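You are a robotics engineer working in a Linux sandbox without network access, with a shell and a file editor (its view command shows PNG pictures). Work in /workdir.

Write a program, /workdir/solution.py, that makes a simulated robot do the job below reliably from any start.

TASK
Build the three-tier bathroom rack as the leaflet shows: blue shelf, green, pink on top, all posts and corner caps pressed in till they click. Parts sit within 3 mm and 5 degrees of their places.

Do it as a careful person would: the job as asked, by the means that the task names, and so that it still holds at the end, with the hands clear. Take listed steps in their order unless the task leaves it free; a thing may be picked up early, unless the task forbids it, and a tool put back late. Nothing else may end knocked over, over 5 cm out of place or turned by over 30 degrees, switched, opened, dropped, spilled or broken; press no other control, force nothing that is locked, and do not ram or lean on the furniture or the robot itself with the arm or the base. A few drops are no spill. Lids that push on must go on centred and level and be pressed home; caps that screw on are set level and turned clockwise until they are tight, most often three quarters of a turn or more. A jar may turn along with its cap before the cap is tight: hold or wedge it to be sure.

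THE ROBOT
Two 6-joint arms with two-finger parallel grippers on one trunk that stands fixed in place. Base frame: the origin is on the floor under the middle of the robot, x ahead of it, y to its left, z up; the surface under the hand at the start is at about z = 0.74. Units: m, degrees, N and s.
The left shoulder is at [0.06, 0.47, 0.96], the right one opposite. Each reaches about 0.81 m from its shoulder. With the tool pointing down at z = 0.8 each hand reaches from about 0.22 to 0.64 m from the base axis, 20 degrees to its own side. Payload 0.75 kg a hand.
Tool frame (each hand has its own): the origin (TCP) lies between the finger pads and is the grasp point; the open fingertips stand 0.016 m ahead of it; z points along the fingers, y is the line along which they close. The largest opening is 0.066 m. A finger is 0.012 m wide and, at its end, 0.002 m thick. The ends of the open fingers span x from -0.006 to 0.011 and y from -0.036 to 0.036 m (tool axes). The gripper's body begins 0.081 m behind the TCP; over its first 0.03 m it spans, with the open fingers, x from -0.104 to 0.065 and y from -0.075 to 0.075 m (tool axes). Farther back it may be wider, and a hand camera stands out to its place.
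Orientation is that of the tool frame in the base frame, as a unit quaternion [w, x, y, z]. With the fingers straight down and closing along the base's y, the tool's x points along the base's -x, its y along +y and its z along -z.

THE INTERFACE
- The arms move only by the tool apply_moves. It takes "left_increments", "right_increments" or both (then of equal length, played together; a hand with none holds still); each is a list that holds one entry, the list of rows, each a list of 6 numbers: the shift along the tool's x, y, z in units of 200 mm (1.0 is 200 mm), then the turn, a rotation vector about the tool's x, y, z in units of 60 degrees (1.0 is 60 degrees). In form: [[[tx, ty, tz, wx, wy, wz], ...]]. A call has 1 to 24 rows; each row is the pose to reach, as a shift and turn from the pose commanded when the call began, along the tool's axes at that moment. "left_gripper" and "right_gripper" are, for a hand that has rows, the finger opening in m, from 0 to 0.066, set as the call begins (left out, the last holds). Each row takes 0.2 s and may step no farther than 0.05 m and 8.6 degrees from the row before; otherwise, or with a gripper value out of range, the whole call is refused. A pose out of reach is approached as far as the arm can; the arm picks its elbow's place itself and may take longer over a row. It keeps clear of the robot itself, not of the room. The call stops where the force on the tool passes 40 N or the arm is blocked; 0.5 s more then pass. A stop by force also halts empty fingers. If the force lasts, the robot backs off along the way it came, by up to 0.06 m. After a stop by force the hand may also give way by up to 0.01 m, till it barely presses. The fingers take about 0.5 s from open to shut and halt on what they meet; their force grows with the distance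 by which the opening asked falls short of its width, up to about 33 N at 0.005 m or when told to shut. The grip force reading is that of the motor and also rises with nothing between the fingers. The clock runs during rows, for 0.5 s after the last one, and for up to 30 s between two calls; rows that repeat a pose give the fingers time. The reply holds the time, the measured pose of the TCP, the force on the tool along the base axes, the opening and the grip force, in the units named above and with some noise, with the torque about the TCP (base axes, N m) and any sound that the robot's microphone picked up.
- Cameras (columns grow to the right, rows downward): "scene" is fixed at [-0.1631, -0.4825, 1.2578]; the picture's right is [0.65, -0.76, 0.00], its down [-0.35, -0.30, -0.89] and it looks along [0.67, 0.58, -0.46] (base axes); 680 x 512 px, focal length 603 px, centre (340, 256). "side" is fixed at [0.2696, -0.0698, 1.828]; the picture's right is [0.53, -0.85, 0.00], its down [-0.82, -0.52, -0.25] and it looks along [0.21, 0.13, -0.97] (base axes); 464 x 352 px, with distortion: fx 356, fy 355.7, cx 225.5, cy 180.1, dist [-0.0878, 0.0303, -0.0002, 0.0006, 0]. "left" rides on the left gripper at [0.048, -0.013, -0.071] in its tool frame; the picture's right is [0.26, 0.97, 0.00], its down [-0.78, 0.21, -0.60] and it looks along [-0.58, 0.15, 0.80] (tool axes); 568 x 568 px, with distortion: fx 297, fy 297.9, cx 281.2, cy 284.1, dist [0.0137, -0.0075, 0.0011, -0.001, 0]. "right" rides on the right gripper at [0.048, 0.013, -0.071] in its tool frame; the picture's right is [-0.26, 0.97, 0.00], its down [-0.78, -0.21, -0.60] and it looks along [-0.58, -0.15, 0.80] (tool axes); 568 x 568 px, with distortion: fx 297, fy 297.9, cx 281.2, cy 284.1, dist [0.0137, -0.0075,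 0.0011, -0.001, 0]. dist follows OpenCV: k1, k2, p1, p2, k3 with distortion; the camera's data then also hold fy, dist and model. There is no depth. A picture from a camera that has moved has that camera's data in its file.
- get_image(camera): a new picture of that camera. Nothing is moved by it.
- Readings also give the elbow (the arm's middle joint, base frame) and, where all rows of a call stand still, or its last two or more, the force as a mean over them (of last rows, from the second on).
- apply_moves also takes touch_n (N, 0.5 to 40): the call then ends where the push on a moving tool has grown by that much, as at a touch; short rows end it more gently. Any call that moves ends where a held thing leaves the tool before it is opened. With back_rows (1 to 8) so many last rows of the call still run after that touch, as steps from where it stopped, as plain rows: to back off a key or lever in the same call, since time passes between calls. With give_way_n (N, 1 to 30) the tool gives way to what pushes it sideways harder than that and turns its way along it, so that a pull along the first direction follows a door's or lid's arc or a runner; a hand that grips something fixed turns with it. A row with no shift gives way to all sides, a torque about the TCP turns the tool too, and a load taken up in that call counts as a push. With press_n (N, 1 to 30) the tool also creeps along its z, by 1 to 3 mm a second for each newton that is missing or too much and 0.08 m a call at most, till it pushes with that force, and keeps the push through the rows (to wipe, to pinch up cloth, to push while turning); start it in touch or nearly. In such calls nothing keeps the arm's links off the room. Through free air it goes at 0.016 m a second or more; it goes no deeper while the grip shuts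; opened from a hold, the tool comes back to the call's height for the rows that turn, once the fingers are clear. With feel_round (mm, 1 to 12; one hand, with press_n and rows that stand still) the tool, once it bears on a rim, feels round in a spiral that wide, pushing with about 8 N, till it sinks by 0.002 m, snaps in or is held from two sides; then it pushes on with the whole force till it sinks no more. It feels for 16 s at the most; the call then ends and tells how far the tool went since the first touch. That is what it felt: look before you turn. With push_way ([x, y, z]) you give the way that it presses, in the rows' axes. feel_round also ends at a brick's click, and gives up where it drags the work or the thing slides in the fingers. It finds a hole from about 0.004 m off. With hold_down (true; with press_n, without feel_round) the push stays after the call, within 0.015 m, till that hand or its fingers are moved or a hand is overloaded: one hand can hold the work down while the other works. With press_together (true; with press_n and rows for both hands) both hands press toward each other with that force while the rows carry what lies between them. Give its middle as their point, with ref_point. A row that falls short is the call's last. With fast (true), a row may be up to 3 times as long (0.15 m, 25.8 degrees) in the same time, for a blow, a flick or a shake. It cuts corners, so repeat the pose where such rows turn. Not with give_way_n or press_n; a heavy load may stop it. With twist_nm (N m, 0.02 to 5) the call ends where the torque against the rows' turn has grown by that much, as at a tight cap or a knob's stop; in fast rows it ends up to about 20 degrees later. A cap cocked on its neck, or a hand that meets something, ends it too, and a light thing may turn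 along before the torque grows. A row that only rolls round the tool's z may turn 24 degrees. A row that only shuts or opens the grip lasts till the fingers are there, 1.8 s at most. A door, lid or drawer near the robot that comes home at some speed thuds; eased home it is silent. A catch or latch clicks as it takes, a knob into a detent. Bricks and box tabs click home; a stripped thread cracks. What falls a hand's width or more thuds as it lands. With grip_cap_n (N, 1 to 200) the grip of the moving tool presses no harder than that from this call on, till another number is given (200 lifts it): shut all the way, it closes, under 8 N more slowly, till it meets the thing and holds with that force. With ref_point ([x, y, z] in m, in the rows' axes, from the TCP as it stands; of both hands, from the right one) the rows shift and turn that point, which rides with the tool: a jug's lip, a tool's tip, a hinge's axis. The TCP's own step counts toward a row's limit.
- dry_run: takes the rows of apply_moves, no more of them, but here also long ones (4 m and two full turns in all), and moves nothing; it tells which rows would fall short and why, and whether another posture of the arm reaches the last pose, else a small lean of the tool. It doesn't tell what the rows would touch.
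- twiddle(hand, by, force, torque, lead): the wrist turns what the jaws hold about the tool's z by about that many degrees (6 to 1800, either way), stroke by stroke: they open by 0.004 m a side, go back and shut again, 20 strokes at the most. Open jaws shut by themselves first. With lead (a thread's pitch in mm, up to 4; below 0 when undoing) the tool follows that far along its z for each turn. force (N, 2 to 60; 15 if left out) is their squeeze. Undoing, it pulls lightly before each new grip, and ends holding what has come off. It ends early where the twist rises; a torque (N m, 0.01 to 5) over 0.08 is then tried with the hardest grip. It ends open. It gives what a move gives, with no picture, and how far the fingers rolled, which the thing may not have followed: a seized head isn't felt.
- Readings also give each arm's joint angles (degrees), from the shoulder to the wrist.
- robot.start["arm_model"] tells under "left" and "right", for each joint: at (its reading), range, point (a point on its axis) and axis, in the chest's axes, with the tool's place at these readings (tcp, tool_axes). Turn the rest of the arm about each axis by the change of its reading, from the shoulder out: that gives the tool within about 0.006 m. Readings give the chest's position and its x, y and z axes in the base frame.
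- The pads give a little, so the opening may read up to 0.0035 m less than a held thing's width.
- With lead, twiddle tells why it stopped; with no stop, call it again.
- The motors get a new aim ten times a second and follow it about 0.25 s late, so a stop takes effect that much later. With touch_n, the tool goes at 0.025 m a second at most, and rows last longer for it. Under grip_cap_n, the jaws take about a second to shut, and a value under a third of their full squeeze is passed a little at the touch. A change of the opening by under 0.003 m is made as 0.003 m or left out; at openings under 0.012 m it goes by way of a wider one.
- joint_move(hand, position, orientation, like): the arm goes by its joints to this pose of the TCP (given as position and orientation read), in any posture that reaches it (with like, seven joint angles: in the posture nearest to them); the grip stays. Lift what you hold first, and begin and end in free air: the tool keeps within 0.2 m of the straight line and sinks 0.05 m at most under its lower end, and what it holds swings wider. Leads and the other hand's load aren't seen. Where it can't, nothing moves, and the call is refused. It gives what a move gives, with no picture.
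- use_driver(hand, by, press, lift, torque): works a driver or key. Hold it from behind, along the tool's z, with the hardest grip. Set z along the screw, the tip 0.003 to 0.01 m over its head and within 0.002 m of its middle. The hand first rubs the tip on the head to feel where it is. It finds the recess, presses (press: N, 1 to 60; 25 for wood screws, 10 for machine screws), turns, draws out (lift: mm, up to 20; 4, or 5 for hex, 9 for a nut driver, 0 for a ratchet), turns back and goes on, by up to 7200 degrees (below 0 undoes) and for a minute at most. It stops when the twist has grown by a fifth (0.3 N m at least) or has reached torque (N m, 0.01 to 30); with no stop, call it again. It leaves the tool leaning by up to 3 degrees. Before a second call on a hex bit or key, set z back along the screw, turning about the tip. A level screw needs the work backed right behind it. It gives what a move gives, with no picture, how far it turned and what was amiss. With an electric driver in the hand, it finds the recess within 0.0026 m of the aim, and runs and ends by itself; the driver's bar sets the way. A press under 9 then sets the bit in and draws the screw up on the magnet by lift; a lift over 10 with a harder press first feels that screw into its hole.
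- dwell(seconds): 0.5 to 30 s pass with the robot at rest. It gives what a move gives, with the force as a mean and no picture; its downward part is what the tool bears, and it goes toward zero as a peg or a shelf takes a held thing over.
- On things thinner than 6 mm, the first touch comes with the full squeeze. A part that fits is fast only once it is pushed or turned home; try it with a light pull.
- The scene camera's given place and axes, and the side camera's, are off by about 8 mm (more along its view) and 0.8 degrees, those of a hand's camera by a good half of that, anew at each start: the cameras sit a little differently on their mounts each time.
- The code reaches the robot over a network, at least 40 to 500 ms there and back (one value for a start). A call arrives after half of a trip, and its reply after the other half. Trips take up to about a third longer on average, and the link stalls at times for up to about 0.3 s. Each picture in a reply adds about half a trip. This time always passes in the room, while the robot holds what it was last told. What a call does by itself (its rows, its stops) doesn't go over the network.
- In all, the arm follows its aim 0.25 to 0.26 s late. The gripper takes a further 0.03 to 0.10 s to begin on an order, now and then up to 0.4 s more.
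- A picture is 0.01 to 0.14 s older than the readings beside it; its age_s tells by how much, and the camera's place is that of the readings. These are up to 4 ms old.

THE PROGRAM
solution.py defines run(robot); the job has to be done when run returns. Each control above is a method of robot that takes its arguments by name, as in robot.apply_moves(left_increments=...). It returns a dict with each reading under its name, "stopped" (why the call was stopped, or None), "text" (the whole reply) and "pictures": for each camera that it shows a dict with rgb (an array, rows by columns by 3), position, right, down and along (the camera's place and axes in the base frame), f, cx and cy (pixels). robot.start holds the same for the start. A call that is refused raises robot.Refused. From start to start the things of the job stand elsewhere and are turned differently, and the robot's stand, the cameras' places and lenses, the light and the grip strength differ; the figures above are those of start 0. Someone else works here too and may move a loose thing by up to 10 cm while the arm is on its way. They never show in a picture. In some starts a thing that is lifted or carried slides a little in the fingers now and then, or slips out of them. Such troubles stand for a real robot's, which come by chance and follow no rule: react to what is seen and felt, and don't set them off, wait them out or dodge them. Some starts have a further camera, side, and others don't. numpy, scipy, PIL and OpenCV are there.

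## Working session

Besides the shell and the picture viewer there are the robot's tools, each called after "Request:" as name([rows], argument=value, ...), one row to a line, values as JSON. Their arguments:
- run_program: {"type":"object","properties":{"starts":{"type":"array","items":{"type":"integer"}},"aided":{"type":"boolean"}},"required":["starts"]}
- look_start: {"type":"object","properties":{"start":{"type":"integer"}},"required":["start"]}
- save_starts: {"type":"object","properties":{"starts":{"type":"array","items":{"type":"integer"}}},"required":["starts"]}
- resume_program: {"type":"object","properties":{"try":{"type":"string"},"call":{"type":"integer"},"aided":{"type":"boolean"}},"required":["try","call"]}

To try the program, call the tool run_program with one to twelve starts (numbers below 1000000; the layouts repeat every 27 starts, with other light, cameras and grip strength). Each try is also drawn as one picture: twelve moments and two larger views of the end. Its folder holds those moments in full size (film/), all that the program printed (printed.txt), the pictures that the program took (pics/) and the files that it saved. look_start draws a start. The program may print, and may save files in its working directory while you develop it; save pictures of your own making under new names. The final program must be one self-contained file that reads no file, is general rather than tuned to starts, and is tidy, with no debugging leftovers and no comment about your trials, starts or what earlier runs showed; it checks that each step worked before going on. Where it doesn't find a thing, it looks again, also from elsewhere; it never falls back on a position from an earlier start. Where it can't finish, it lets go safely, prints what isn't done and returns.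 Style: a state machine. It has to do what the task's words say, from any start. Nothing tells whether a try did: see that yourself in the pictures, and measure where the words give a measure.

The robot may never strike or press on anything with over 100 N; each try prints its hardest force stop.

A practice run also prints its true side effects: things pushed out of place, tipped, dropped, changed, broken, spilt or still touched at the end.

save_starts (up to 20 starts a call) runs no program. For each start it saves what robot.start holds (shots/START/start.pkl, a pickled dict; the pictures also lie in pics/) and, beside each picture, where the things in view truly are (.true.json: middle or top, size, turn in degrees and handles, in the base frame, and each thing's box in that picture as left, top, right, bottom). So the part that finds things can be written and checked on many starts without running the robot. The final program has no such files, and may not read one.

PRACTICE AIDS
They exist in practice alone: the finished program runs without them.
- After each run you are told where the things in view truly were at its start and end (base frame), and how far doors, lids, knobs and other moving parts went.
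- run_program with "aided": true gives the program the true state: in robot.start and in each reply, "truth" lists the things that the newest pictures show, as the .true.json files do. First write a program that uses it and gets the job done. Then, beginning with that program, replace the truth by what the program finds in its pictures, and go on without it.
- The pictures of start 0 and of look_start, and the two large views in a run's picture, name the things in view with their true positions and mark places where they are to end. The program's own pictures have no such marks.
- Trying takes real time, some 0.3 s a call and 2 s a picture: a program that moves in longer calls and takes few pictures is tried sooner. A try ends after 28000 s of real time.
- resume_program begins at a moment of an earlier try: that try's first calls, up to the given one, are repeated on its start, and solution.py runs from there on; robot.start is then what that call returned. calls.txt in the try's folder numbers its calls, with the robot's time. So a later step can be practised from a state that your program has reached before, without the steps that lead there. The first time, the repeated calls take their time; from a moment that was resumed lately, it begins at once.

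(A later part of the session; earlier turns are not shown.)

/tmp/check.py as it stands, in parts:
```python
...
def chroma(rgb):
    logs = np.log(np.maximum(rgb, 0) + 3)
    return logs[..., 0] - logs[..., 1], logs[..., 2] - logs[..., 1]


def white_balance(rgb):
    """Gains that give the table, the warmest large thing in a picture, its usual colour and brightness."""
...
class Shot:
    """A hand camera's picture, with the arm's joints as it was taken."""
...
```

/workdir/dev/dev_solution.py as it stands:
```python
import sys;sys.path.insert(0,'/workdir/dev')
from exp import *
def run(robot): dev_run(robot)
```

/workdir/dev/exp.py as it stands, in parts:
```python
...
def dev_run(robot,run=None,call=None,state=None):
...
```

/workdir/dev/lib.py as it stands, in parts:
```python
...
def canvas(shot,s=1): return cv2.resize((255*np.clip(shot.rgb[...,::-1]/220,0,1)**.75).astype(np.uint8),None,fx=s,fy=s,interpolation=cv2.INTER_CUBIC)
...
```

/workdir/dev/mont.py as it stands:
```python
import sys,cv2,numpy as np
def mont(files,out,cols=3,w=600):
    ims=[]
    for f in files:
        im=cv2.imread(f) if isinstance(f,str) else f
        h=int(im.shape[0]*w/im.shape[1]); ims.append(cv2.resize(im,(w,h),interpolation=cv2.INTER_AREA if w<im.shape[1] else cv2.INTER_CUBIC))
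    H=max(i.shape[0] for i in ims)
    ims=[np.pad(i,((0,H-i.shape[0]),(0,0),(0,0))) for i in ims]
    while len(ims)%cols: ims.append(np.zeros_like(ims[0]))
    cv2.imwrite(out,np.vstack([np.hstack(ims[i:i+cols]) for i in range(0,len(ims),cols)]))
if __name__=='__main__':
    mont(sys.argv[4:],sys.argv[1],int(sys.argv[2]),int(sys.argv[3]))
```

```bash
cd /workdir; cp dev/dev_solution.py solution.py; cat > solution.py <<'E'
import sys;sys.path.insert(0,'/workdir/dev')
from exp import *
import lib
def run(robot):
    lib.MOST_SETBACKS=1
    dev_run(robot)
E
cat dev/lib.py | head -40
```

```text
import glob,pickle,time,sys,os
def load(g,upto='99'):
    src=''.join(open(f).read() for f in sorted(glob.glob('/workdir/src/*.py')) if os.path.basename(f)[:2]<=upto)
    open('/tmp/_all_%d.py'%os.getuid(),'w').write(src)
    exec(compile(src,'/tmp/_all_%d.py'%os.getuid(),'exec'),g)
load(globals())
np.set_printoptions(precision=2,suppress=True,linewidth=220)
def canvas(shot,s=1): return cv2.resize((255*np.clip(shot.rgb[...,::-1]/220,0,1)**.75).astype(np.uint8),None,fx=s,fy=s,interpolation=cv2.INTER_CUBIC)
def dots(im,uv,s=1,col=(0,255,255),r=3):
    for u in uv:
        if np.abs(u).max()<2000: cv2.circle(im,tuple(np.rint(((u+.5)*s-.5)*4).astype(int)),r,col,-1,cv2.LINE_AA,2)
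    return im
def outline_free(im,shot,s=1):
    c,_=cv2.findContours(cv2.resize(shot.free.astype(np.uint8),None,fx=s,fy=s),cv2.RETR_LIST,cv2.CHAIN_APPROX_NONE);cv2.drawContours(im,c,-1,(0,0,255),1);return im
class Fake:
    def __init__(s,start): s.start=start
def replay_shot(arm,pic,opening=.066):
    arm.q=arm.chain.backward(camera_pose(pic)@inverse(arm.given_mount));arm.opening=opening;return Shot(arm,pic)
from mont import mont

def load_shots(f): return [load_debug(d)[0] for d in pickle.load(open(f,'rb'))]
def load_debug(f):
    d=f if isinstance(f,dict) else pickle.load(open(f,'rb'));s=Shot.__new__(Shot)
    s.rgb=np.float32(d['rgb']);s.eye=d['eye'];s.tool=d['tool'];s.focal=d['focal'];s.centre=d['centre'];s.dist=d['dist'];s.opening=d['opening']
    s.free=np.unpackbits(d['free'])[:s.rgb.shape[0]*s.rgb.shape[1]].reshape(s.rgb.shape[:2])>0
    class A:calibrated=True;mount=inverse(d['tool'])@d['eye'];side=d['side']
    s.arm=A;return s,d
```

Request:
run_program(starts=[618], aided=true)

```text
start 618: the program ran to its end; ended at 1962 s after 1001 calls; force stops 0; side effects: none; picture: runs/054_start618/film.png
truly, at the start (base frame, m): blue shelf middle [0.474, 0.181, 0.761], turned -174.0 degrees; green shelf middle [0.358, 0.394, 0.757], turned -93.0 degrees; pink shelf middle [0.552, 0.52, 0.757], turned -70.0 degrees; rack post middle [0.554, -0.094, 0.795], turned 77.0 degrees; rack post middle [0.543, -0.145, 0.795], turned 77.0 degrees; rack post middle [0.531, -0.195, 0.795], turned 77.0 degrees; rack post middle [0.52, -0.246, 0.795], turned 77.0 degrees; rack post middle [0.497, -0.081, 0.795], turned 77.0 degrees; rack post middle [0.486, -0.132, 0.795], turned 77.0 degrees; rack post middle [0.475, -0.183, 0.795], turned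 77.0 degrees; rack post middle [0.463, -0.233, 0.795], turned 77.0 degrees; corner cap middle [0.646, 0.033, 0.751], turned 38.0 degrees; corner cap middle [0.618, -0.191, 0.751], turned 175.0 degrees; corner cap middle [0.301, -0.013, 0.751], turned -10.0 degrees; corner cap middle [0.439, -0.322, 0.751], turned -59.0 degrees; post stand middle [0.48, -0.157, 0.751], turned -103.0 degrees
truly, at the end (base frame, m): blue shelf middle [0.337, 0.171, 0.761], turned 90.0 degrees; green shelf middle [0.337, 0.171, 0.865], turned -90.0 degrees; pink shelf middle [0.337, 0.172, 0.965], turned -90.0 degrees; rack post middle [0.279, 0.077, 0.915], turned 148.0 degrees; rack post middle [0.278, 0.265, 0.915], turned -2.0 degrees; rack post middle [0.396, 0.266, 0.915], turned 12.0 degrees; rack post middle [0.396, 0.265, 0.815], turned -133.0 degrees; rack post middle [0.397, 0.077, 0.815], turned 151.0 degrees; rack post middle [0.279, 0.077, 0.815], turned -135.0 degrees; rack post middle [0.397, 0.078, 0.915], turned -93.0 degrees; rack post middle [0.278, 0.265, 0.815], turned -29.0 degrees; corner cap middle [0.397, 0.078, 0.984], turned 34.0 degrees; corner cap middle [0.278, 0.265, 0.984], turned -60.0 degrees; corner cap middle [0.279, 0.077, 0.984], turned 106.0 degrees; corner cap middle [0.396, 0.266, 0.984], turned -120.0 degrees; short divider middle [0.485, -0.645, 0.783], turned -90.0 degrees
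[147 323s] sweep: a cap has rolled away
[442 848s] add_shelf: the shelf does not find the posts
[672 1299s] decide: something is in the way of the right hand
[1001 1962s] The rack is built.
[1001 1962s] end: setbacks 0 detours 3 cpu 175 MB 535
```

```bash
cd /workdir; cp dev/cand_051.py solution.py; grep -E "^(left|right) |pick|!!" runs/054_start618/log.txt | cut -c1-190 | head -50; cd dev; python mont.py /workdir/v/m.jpg 3 500 ../runs/053_start618/pics/{137_left,139_left,145_left,169_left,172_left,174_left}.png
```

```text
left 11 0.40063232332985244 [ 0.44 -0.11  0.22  2.63 -0.41  3.09  0.    0.16 -0.51 -0.23  0.24  0.   -0.    1.5   2.2  -0.29  0.34  0.07  0.    0.   -0.02]
right 11 0.44915221353494683 [ 0.59  0.31  0.31 -2.84 -1.06  0.86  0.    0.01 -0.06  0.2  -0.13 -0.   -6.37  0.31 10.75 -0.56 -0.15 -0.01 -0.06  1.94  2.27]
  [4 #120] pick l post share 0.83 hits 92 moved(tool) [-1.91  0.94 -3.23] [-0.15  0.53 -0.13] in tool [-33.89   5.82  96.75]
!! sweep: a cap has rolled away
  [11 #231] pick r post share 0.98 hits 114 moved(tool) [ 1.44  0.39 -0.3 ] [-0.02  0.04 -0.  ] in tool [  4.1    0.92 115.61]
  [16 #273] pick r post share 1.00 hits 117 moved(tool) [ 0.75 -1.3   0.23] [ 0.04  0.09 -0.  ] in tool [  2.48  -0.55 115.44]
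  [21 #313] pick r post share 0.95 hits 108 moved(tool) [-0.67  2.74 -0.73] [-0.91 -1.78  0.  ] in tool [  2.2    2.09 112.43]
!! add_shelf: the shelf does not find the posts
  [52 #519] pick r post share 0.94 hits 116 moved(tool) [ 2.04 -1.25  0.2 ] [ 0.08 -0.15 -0.  ] in tool [  5.68  -3.66 107.24]
  [57 #557] pick r post share 0.96 hits 110 moved(tool) [ 1.89 -1.82  0.42] [ 0.08 -0.18  0.  ] in tool [  5.36   0.64 115.67]
  [62 #590] pick r post share 0.97 hits 112 moved(tool) [ 2.79 -1.67  0.03] [ 0.13 -0.2   0.  ] in tool [  5.83  -1.9  115.37]
  [67 #624] pick r post share 0.94 hits 138 moved(tool) [ 1.99 -0.49 -0.64] [ 0.42 -0.82 -0.07] in tool [ 11.11  -2.67 112.56]
  [72 #664] pick r cap share 0.68 hits 70 moved(tool) [-1.76 -2.87  1.89] [-0.41  0.46 -0.78] in tool [-5.28 -2.56 70.85]
!! decide: something is in the way of the right hand
  [73 #803] pick r cap share 0.72 hits 74 moved(tool) [-0.4  -0.26  0.52] [0.24 0.34 0.84] in tool [-6.47 -1.18 67.33]
  [79 #849] pick r cap share 0.85 hits 118 moved(tool) [ 0.38 -0.67 -1.11] [-0.06  0.82  0.26] in tool [13.21 -0.74 60.35]
  [85 #889] pick r cap share 0.98 hits 103 moved(tool) [ 0.64 -0.08 -0.43] [-0.03 -0.54 -0.25] in tool [-5.42 -0.24 63.74]
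  [91 #923] pick r cap share 0.92 hits 122 moved(tool) [ 0.5  -1.31  0.21] [-0.1  -1.24  0.29] in tool [14.02  3.41 67.27]
  [97 #962] pick r cap share 0.87 hits 119 moved(tool) [-0.29 -2.15 -2.14] [ 0.1   1.11 -0.51] in tool [15.16 -1.55 62.44]
!! The rack is built.
!! end: setbacks 0 detours 3 cpu 175 MB 535
```

View /workdir/v/m.jpg

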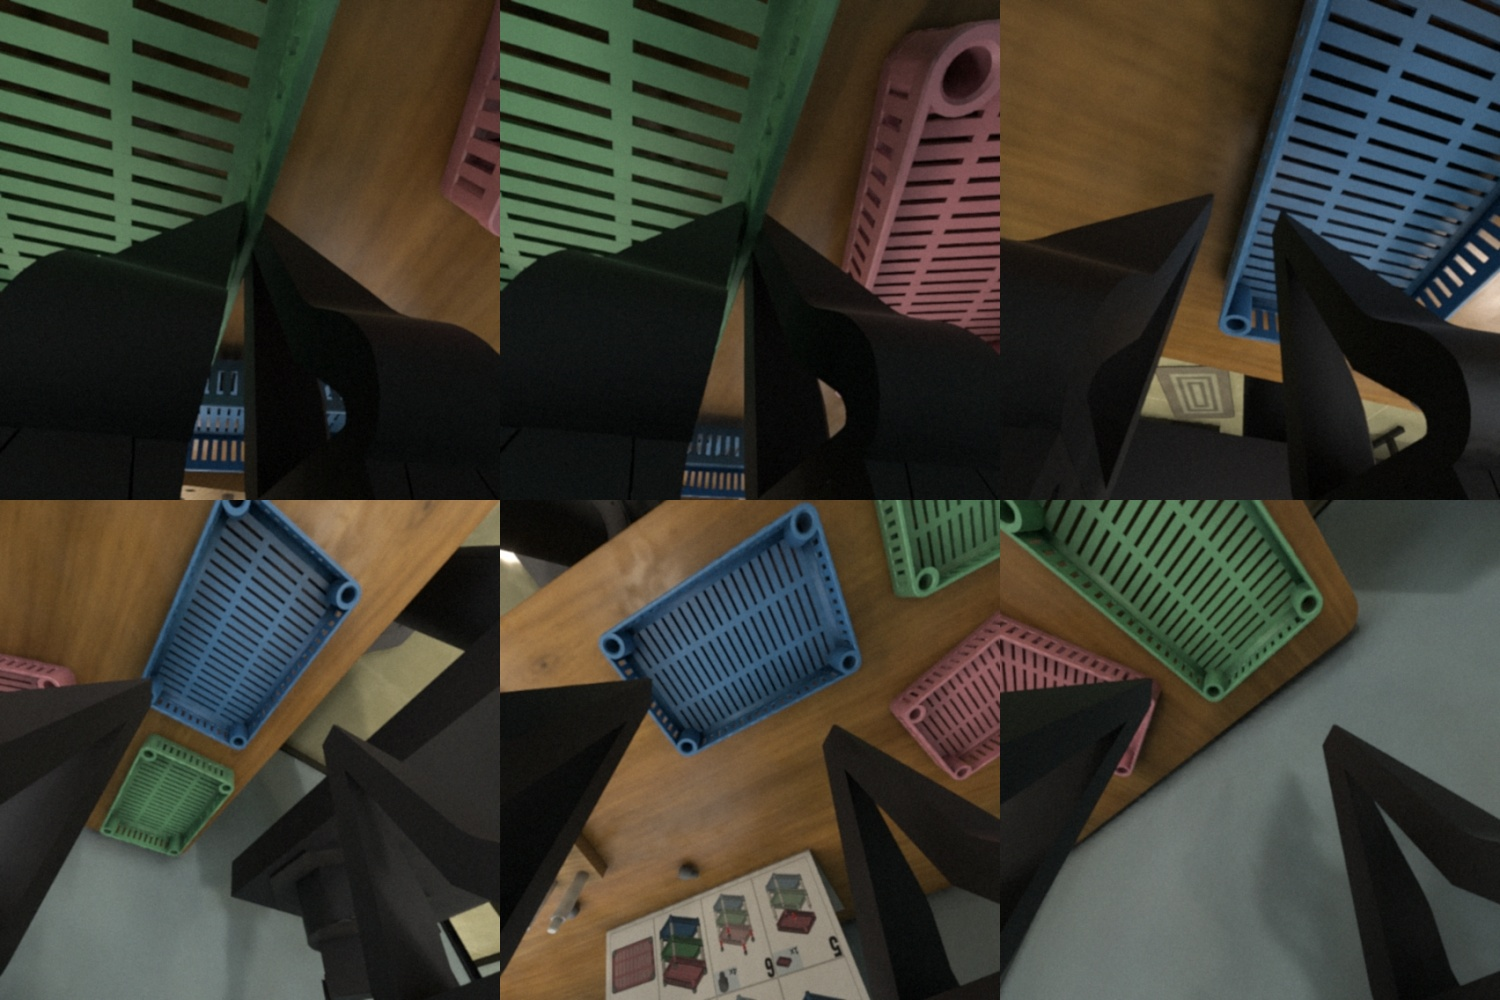

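```bash
cd /workdir/dev; python mont.py /workdir/v/m.jpg 3 500 ../runs/053_start618/pics/{163_left,218_left,263_left,312_left,360_left,412_left}.png; cat ../runs/053_start618/pics/163_left.json
```

```text
{"position": [0.4917, -0.028, 0.936], "right": [-0.4519, -0.8635, 0.2239], "down": [-0.885, 0.4654, 0.0086], "along": [-0.1116, -0.1943, -0.9746], "f": 297.0, "cx": 281.2, "cy": 284.1, "fy": 297.9, "dist": [0.0137, -0.0075, 0.0011, -0.001, 0], "model": "radial", "age_s": 0.023}
```

View /workdir/v/m.jpg

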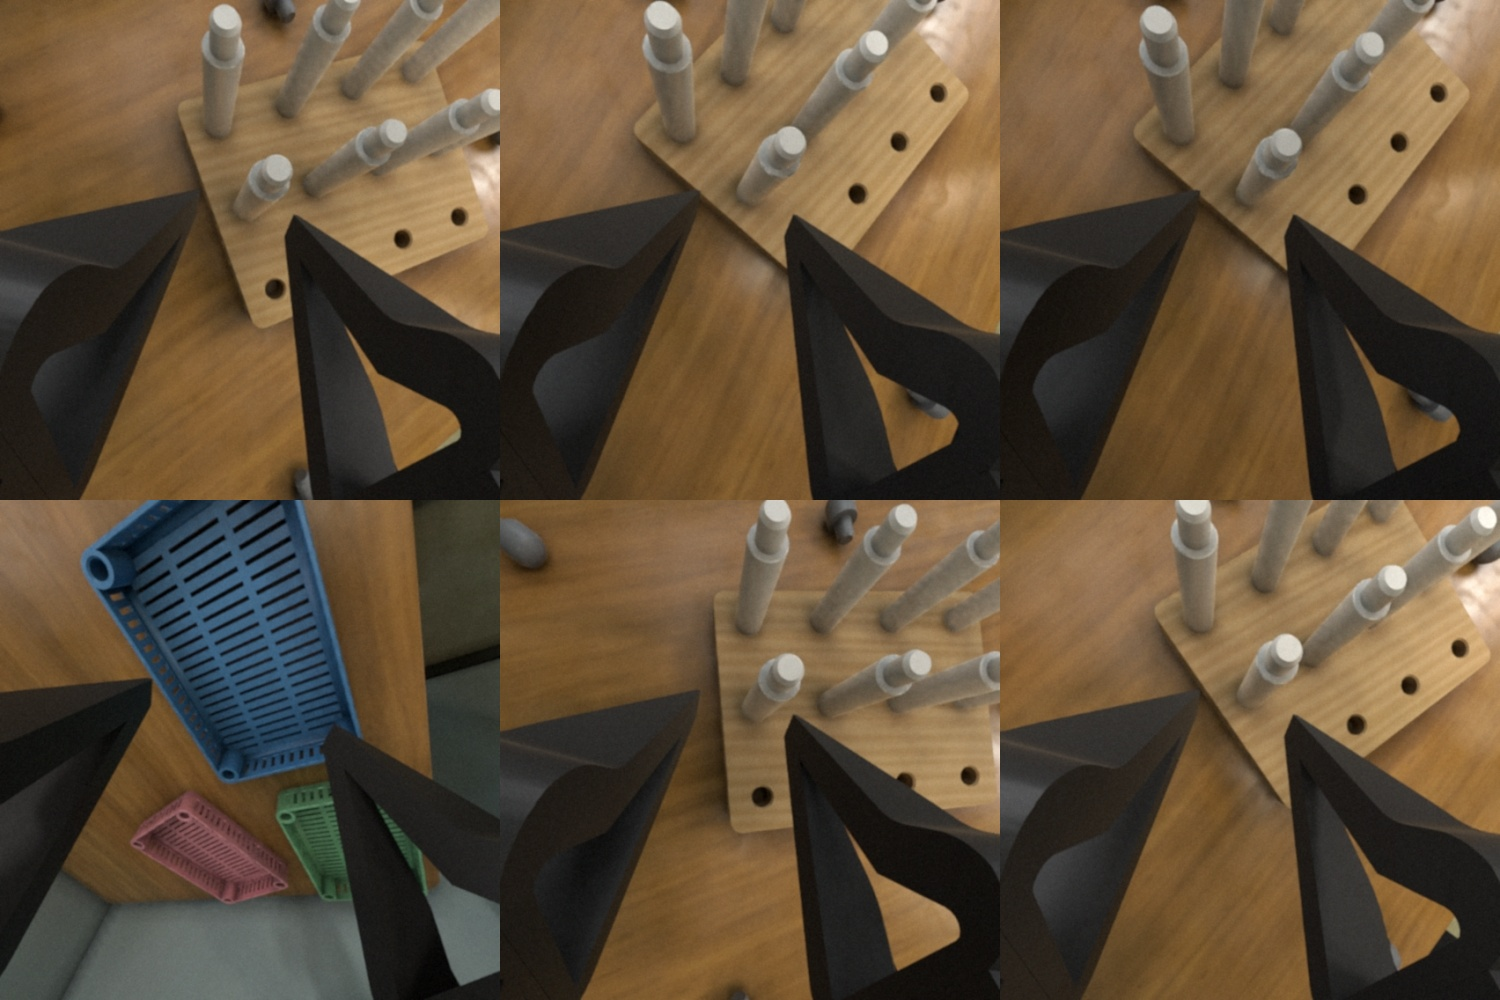

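```bash
cd /workdir/dev; grep -n "gains\|white_balance" ../src/*.py; cat > /tmp/g.py <<'E'
from lib import *
from PIL import Image
d='/workdir/runs/053_start618/pics/'
def rd(n): return np.asarray(Image.open(d+n+'.png').convert('RGB'))
g=white_balance(rd('000_left'));print('left',g,'right',white_balance(rd('000_right')))
for n in ['163_left','218_left','360_left','169_left','172_left','185_left','187_left','190_left']:print(n,white_balance(rd(n)))
ims=[]
for n in ['000_left','163_left','218_left']:
    rgb=np.float32(rd(n))*g;s=Shot.__new__(Shot);s.rgb=rgb
    a,b=chroma(s.soft)
    ims.append(np.vstack([canvas(s),cv2.cvtColor(np.uint8(s.greyness*255),cv2.COLOR_GRAY2BGR)]))
    if n=='163_left':
        for p in [(285,228),(250,110),(315,190),(330,250),(100,100),(360,190)]:print(p,rgb[p[1],p[0]],a[p[1],p[0]].round(2),b[p[1],p[0]].round(2))
cv2.imwrite('/workdir/v/m.jpg',np.hstack(ims))
E
PYTHONPATH=. python /tmp/g.py
```

```text
../src/30_vision.py:16:def white_balance(rgb):
../src/30_vision.py:37:        self.rgb = np.asarray(picture['rgb'], np.float32) * arm.gains
../src/50_arm.py:32:        self.gains = white_balance(picture['rgb'])Traceback (most recent call last):
  File "/tmp/g.py", line 1, in <module>
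    from lib import *
  File "/workdir/dev/lib.py", line 6, in <module>
    load(globals())
    ~~~~^^^^^^^^^^^
  File "/workdir/dev/lib.py", line 5, in load
    exec(compile(src,'/tmp/_all_%d.py'%os.getuid(),'exec'),g)
    ~~~~^^^^^^^^^^^^^^^^^^^^^^^^^^^^^^^^^^^^^^^^^^^^^^^^^^^^^
  File "/tmp/_all_1000.py", line 15, in <module>
    import cv2
ModuleNotFoundError: No module named 'cv2'
```

View /workdir/v/m.jpg

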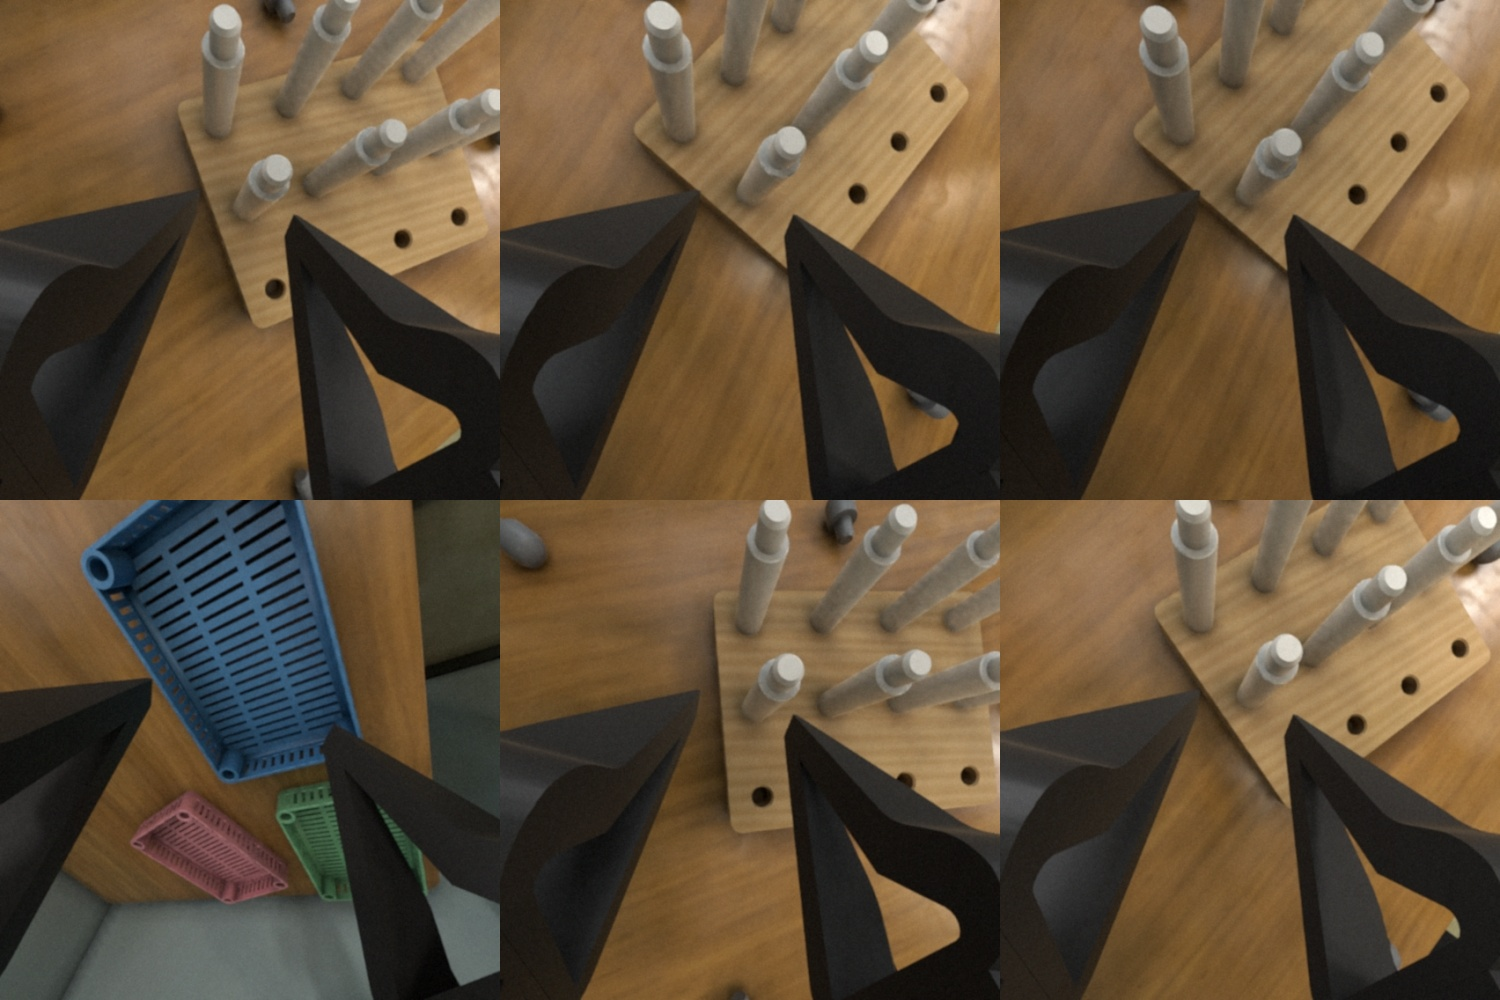

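```bash
cd /workdir/dev; cp /tmp/g.py g_.py; python g_.py
```

```text
left [0.98 1.04 1.1 ] right [0.85 0.87 0.9 ]
163_left [0.9  0.96 1.03]
218_left [0.94 1.01 1.11]
360_left [0.98 1.04 1.15]
169_left [1.05 1.13 1.28]
172_left [1.11 1.17 1.23]
185_left [1.16 1.24 1.4 ]
187_left [1.22 1.32 1.5 ]
190_left [0.94 0.97 0.9 ]
(285, 228) [96.65 87.34 70.5 ] 0.1 -0.2
(250, 110) [119.11 111.25  92.53] 0.08 -0.18
(315, 190) [174.75 186.11 187.27] -0.05 0.01
(330, 250) [99.58 86.3  61.69] 0.14 -0.32
(100, 100) [136.68 108.13  78.21] 0.23 -0.32
(360, 190) [120.08 114.37  95.84] 0.07 -0.18
```

View /workdir/v/m.jpg

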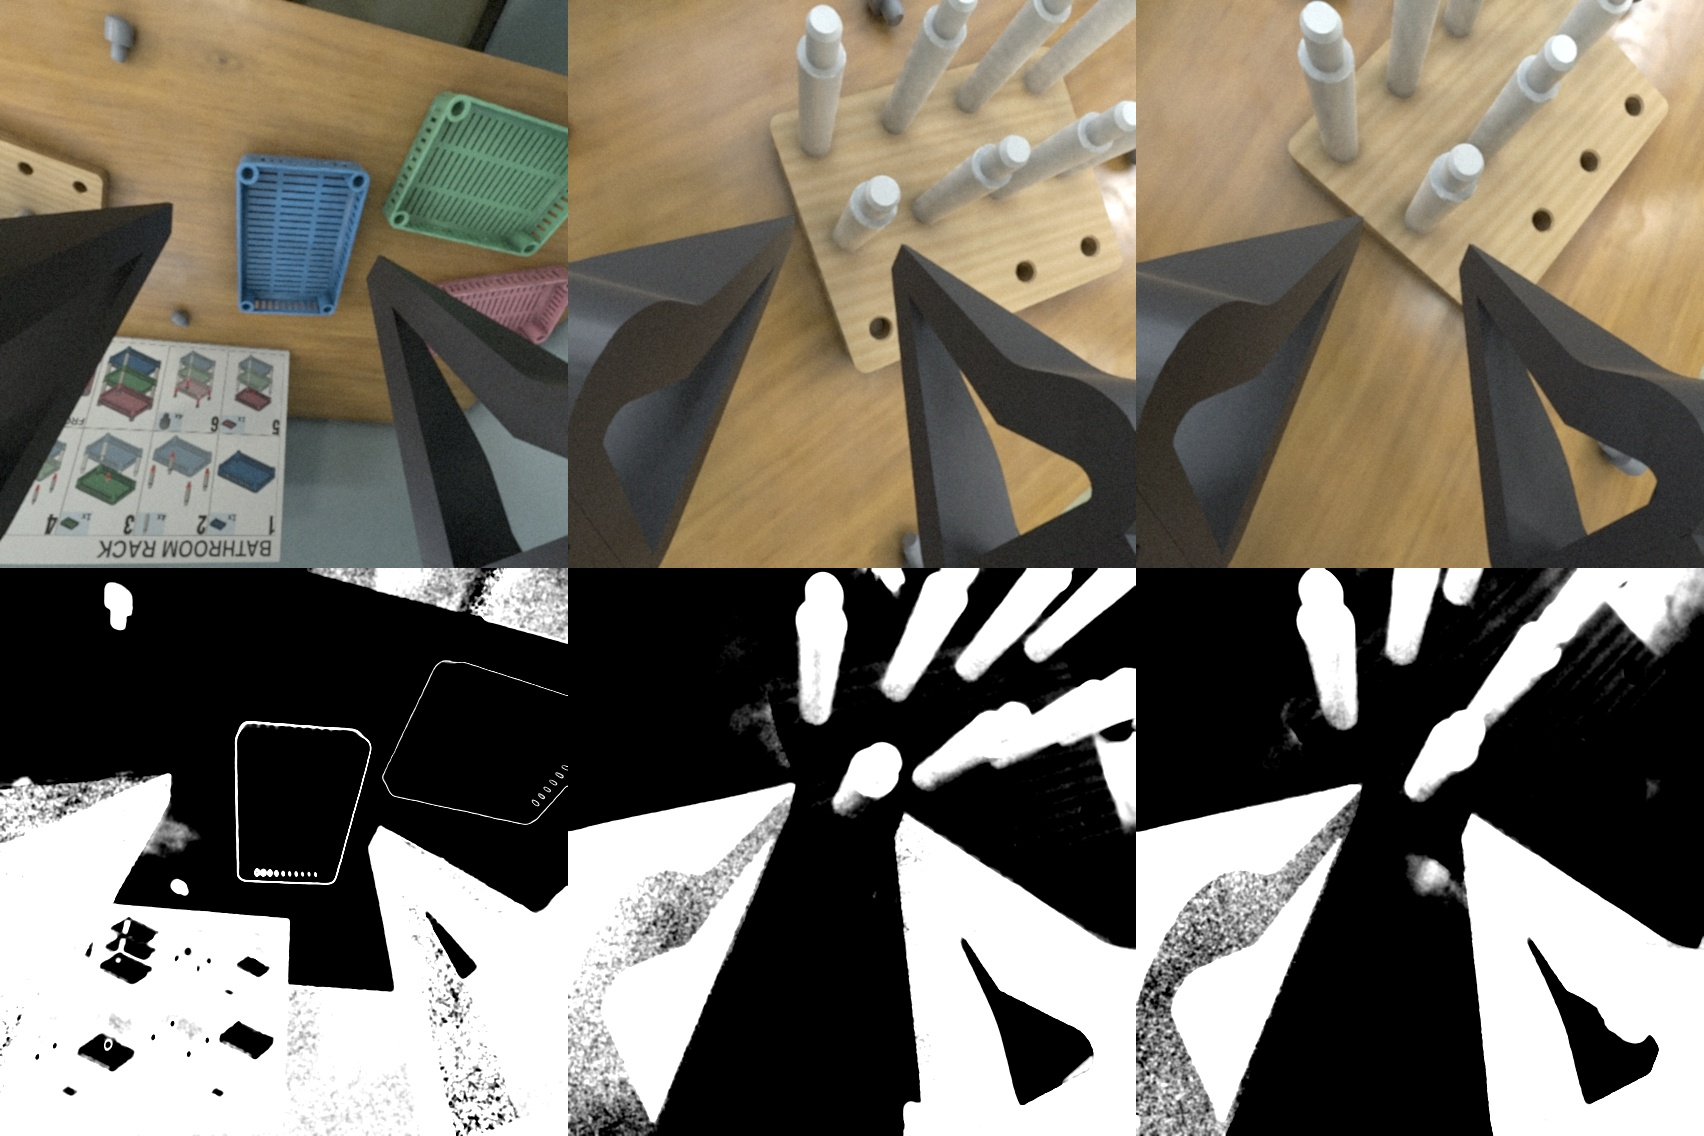

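Request:
save_starts(starts=[618])

```text
shots/618: start.pkl, pics/000_scene.true.json, pics/000_right.true.json, pics/000_left.true.json, pics/000_side.true.json
```

```bash
cd /workdir/src; cat 40_chain.py 55_calibration.py; sed -n 1,110p 50_arm.py
```

```text
# -------------------------------------------------------------- kinematics

JOINTS = [0, 1, 3, 4, 5, 6]         # the readings' third joint doesn't exist
DOWN = np.diag([-1.0, 1.0, -1.0])   # fingers down, the camera toward the robot


def aimed(azimuth, tilt=0.0, roll=0.0):
    """Tool axes with the fingers swung up by tilt toward this azimuth."""
    return turn(Z * azimuth) @ turn(-Y * tilt) @ DOWN @ turn(Z * roll)


def about_z(a):
    c, s = np.cos(a), np.sin(a)
    return np.array([[c, -s, 0], [s, c, 0], [0, 0, 1]])


def about_y(a):
    c, s = np.cos(a), np.sin(a)
    return np.array([[c, 0, s], [0, 1, 0], [-s, 0, c]])


class Chain:
    """An arm's geometry: waist, shoulder, elbow and a three-axis wrist."""

    def __init__(self, model, chest):
        points, axes = np.array(model['point'])[JOINTS] + chest, np.array(model['axis'])[JOINTS]
        self.shoulder, elbow, wrist, tcp = points[1], points[2], points[4], np.array(model['tcp']) + chest
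        self.upper, self.fore, self.hand = norm(elbow - self.shoulder), norm(wrist - elbow), norm(tcp - wrist)
        self.signs = np.sign([axes[0] @ Z, 1, 1, axes[3] @ (wrist - elbow), 1, axes[5] @ (tcp - wrist)])
        self.home = self.angles(model['at'])
        rise = elbow - self.shoulder
        self.crank = np.arctan2(rise @ level(self.home[0]), rise[2]) - self.home[1]
        low, high = np.array(model['range'])[JOINTS].T * DEG
        # The elbow is kept bent, and the wrist off its straight, singular pose.
        self.low = np.maximum(low + 6 * DEG, np.array([-110, -70, 26, -180, 16, -180]) * DEG)
        self.high = np.minimum(high - np.array([6, 1.8, 6, 6, 6, 6]) * DEG,
                               np.array([110, 180, 150, 180, 118, 180]) * DEG)
        self.top = high - 0.1 * DEG

    def angles(self, reading):
        return np.array(reading, float)[JOINTS] * DEG * self.signs

    def frames(self, q):
        """A point on each joint's axis, the axes, and the tool's pose."""
        waist = about_z(q[0])
        elbow = self.shoulder + self.upper * (waist @ about_y(q[1] + self.crank)[:, 2])
        fore = waist @ about_y(q[1] + q[2])
        wrist = elbow + self.fore * fore[:, 2]
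        rolled = fore @ about_z(q[3])
        R = rolled @ about_y(q[4]) @ about_z(q[5])
        return (np.array([self.shoulder, self.shoulder, elbow, wrist, wrist, wrist]),
                np.array([Z, waist[:, 1], waist[:, 1], fore[:, 2], rolled[:, 1], R[:, 2]]),
                pose(R, wrist + self.hand * R[:, 2]))

    def forward(self, q):
        return self.frames(q)[2]

    def jacobian(self, q, point):
        """How a point that rides with the tool shifts and turns with each joint."""
        points, axes, _ = self.frames(q)
        return np.vstack([np.cross(axes, point - points).T, axes.T])

    def levers(self, q):
        """The arm of the gripper's weight about each joint."""
        points, axes, T = self.frames(q)
        arms = T[:3, 3] - 0.1 * T[:3, 2] - points
        return axes[:, 1] * arms[:, 0] - axes[:, 0] * arms[:, 1]

    def backward(self, T):
        """The joint angles for a tool pose, or None if it is too far."""
        d = T[:3, 3] - self.hand * T[:3, 2] - self.shoulder
        cos_bend = (d @ d - self.upper ** 2 - self.fore ** 2) / (2 * self.upper * self.fore)
        if abs(cos_bend) > 1:
            return None
        bend, waist = np.arccos(cos_bend), heading(d)
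        lean = np.arctan2(np.hypot(d[0], d[1]), d[2]) - np.arctan2(
            self.fore * np.sin(bend), self.upper + self.fore * cos_bend)
        M = (about_z(waist) @ about_y(lean + bend)).T @ T[:3, :3]
        return np.array([waist, lean - self.crank, bend + self.crank, np.arctan2(M[1, 2], M[0, 2]),
                         np.arccos(np.clip(M[2, 2], -1, 1)), np.arctan2(M[2, 1], -M[2, 0])])

    def allows(self, q, leeway):
        return bool((q > self.low - leeway).all() and (q < self.high + leeway).all())


# ------------------------------------------------------------- calibration

class Calibration:
    """Finds both arms' reading errors from their views of shelves on the table.

    Each view has the shelf's place as three unknowns. They are tied to those of
    the view before, unless the shelf has been moved in between.
    """

    SPREAD = np.r_[[3 * DEG] * 6, np.array([0.02, 0.7, 0.7, 0.7, 0.7, 0.02]) * DEG,
                   [4 * MM] * 3, [0.5 * DEG] * 3, [1.5 * MM] * 3]

    def __init__(self, arms):
        self.arms, self.views = arms, []

    def add(self, shot, colour, found):
        T = found.pose
        spread = np.linalg.inv(found.information + belief(0.05, 0.5)) + np.diag(
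            np.repeat([0.3 * MM, 0.08 * DEG], 3) ** 2)
        self.views.append((shot.arm, shot.q, inverse(shot.eye) @ T, np.linalg.inv(spread), colour))

    def solve(self):
        """Refit the errors. Gives the views' typical misfit in standard deviations."""
        each = len(self.SPREAD)
        shared = each * len(self.arms)
        size = shared + 3 * len(self.views)
        sights = [arm.pose_at(q) @ arm.mount @ seen for arm, q, seen, _, _ in self.views]
        places = np.array([[T[0, 3], T[1, 3], heading(T[:3, 0])] for T in sights])
        for tie in np.geomspace(0.03, 0.1 * MM, 12):
            H, pull, misfits, before = np.zeros((size, size)), np.zeros(size), [], {}

            def add(columns, J, W, error):
                H[np.ix_(columns, columns)] += J.T @ W @ J
                pull[columns] += J.T @ W @ error

            for k, arm in enumerate(self.arms):
                add(each * k + np.arange(each), np.eye(each), np.diag(self.SPREAD ** -2), -arm.errors)
            for n, (arm, q, seen, W, colour) in enumerate(self.views):
                own = shared + 3 * n + np.arange(3)
                tool = arm.pose_at(q)
                eye = tool @ arm.mount
                T = eye @ seen
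                error = gap(flat_pose(*places[n, :2], TABLE + SHELF_HEIGHT[colour], places[n, 2]), T)
                joints, R = arm.chain.jacobian(arm.bent(q), T[:3, 3]), tool[:3, :3]
                mount = np.block([[R, -skew(T[:3, 3] - eye[:3, 3]) @ R], [np.zeros((3, 3)), R]])
                J = np.c_[joints, joints * arm.chain.levers(q), mount, np.eye(6, 3), -np.eye(6)[:, [0, 1, 5]]]
                misfits.append(np.sqrt(error @ W @ error / 6))
                trust = 1 / (1 + (misfits[-1] / (2 + tie / MM)) ** 2) ** 2
                add(np.r_[each * self.arms.index(arm) + np.arange(each), own], J, W * trust, error)
                if colour in before:
                    m, others = before[colour]
                    jump = places[m] - places[n]
                    jump[2] = wrapped(jump[2], np.pi)
                    W = np.diag((np.array([1, 1, 10]) * tie) ** -2)
                    trust = 1 / (1 + jump @ W @ jump / 9) ** 2
                    add(np.r_[own, others], np.c_[np.eye(3), -np.eye(3)], W * trust, jump)
                before[colour] = n, own
            step = np.linalg.solve(H, pull)
            for k, arm in enumerate(self.arms):
                arm.errors = arm.errors + step[each * k:each * (k + 1)]
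            places += step[shared:].reshape(-1, 3)
        self.misfits = np.array(misfits)  # dbg
        return float(np.median(misfits))


# ------------------------------------------------------------------ an arm

class Trouble(Exception):
    """A step didn't go as planned; the state machine looks again."""


def quaternion_axes(wxyz):
    return Rotation.from_quat(np.roll(wxyz, -1)).as_matrix()


def camera_pose(picture):
    u, _, v = np.linalg.svd(np.column_stack([picture['right'], picture['down'], picture['along']]))
    return pose(u @ v, picture['position'])


class Arm:
    """Moves one arm to true poses, in spite of its reading errors and friction.

    Joint angles are always as read. A joint starts to move only once its
    command leads it by its dead band, so the command is kept that far ahead.
    """

    BAND = np.array([0.13, 1.0, 0.4, 0.18, 0.28, 0.16]) * DEG
    STIFFNESS = np.array([4.0, 4.2, 5.0, 1.2, 1.2, 0.6]) / DEG
    BEARING = 15        # more upward force than friction explains

    def __init__(self, robot, side):
        self.robot, self.side = robot, side
        start = robot.start
        self.chain = Chain(start['arm_model'][side], np.array(start['chest position']))
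        picture = start['pictures'].get(side) or robot.get_image(camera=side)['pictures'][side]
        self.gains = white_balance(picture['rgb'])
        self.given_mount = inverse(self.chain.forward(self.chain.home)) @ camera_pose(picture)
        self.errors = np.zeros(21)      # joint offsets, joint sag, camera mount, shift of the base
        self.calibrated = False
        self.band = self.BAND
        self.doubt = np.array([np.diag([DEG, 0.25 * band]) ** 2 for band in self.BAND])
        self.load, self.clicks = None, 0
        self.whim = np.zeros(6)         # tips the choice of postures, so that a retry differs
        self.read(start)
        self.command = self.q.copy()

    @property
    def mount(self):
        return nudged(self.given_mount, self.errors[12:18])

    @property
    def pose(self):
        return self.pose_at(self.q)

    def bent(self, q):
        """The true joint angles for these readings."""
        return q + self.errors[:6] + self.errors[6:12] * self.chain.levers(q)

    def pose_at(self, q):
        return shifted(self.chain.forward(self.bent(q)), self.errors[18:])

    def solve(self, T, leeway=0.0):
        """The readings at which the tool truly has this pose, or None."""
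        true = self.chain.backward(shifted(T, -self.errors[18:]))
        if true is None:
            return None
        q = true - self.errors[:6]
        q = q + true - self.bent(q)
        return q if self.chain.allows(q, leeway) else None

    def azimuth(self, point):
        return heading(point - self.chain.shoulder)

    def read(self, reply):
        q = self.chain.angles(reply[self.side + '_joint angles'])
        T = pose(quaternion_axes(reply[self.side + '_orientation']), reply[self.side + '_position'])
        # The joint readings are rounded; the pose reading sharpens them.
        trust = np.repeat([1 / (0.2 * MM), 1 / (0.1 * DEG)], 3)
        J = self.chain.jacobian(q, T[:3, 3]) * trust[:, None]
        error = gap(T, self.chain.forward(q)) * trust
        self.q = q + np.linalg.solve(J.T @ J + np.eye(6) / (0.05 * DEG) ** 2, J.T @ error)
        self.opening = reply[self.side + '_grip_width']
        self.force = np.array(reply[self.side + '_contact_force'])

    def listen(self, reply):
        """Count the pins that snap in, less those that pop out."""
        words = re.findall('[a-z]+', reply['text'])
        self.clicks += words.count('snap') + words.count('click') - words.count('pop')

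    def look(self):
        reply = self.robot.get_image(camera=self.side)
        picture = reply['pictures'][self.side]
        self.listen(reply)
        q = self.chain.backward(camera_pose(picture) @ inverse(self.given_mount))
        if q is not None and np.abs(q - self.q).max() < 3 * DEG:
            self.q = q
        return Shot(self, picture)

    def send(self, rows, opening=None):
        """One call of apply_moves; rows are poses relative to the command."""
        order = {self.side + '_increments': [[
            np.r_[row[:3, 3] / 0.2, turn_vector(row[:3, :3]) / (60 * DEG)].tolist() for row in rows]]}
        if opening is not None:
            order[self.side + '_gripper'] = float(np.clip(opening, 0, OPEN))
        try:
            reply = self.robot.apply_moves(**order)
        except self.robot.Refused as refusal:
            raise Trouble(f'a move of the {self.side} arm was refused: {refusal}') from refusal
        self.read(reply)
        self.listen(reply)
        if reply['stopped'] or 'out of reach' in reply['text']:
            self.command = self.q.copy()
            self.doubt[:, 0, 0] += DEG ** 2
            raise Trouble(f"the {self.side} arm was stopped: {reply['stopped'] or 'out of reach'}")
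```

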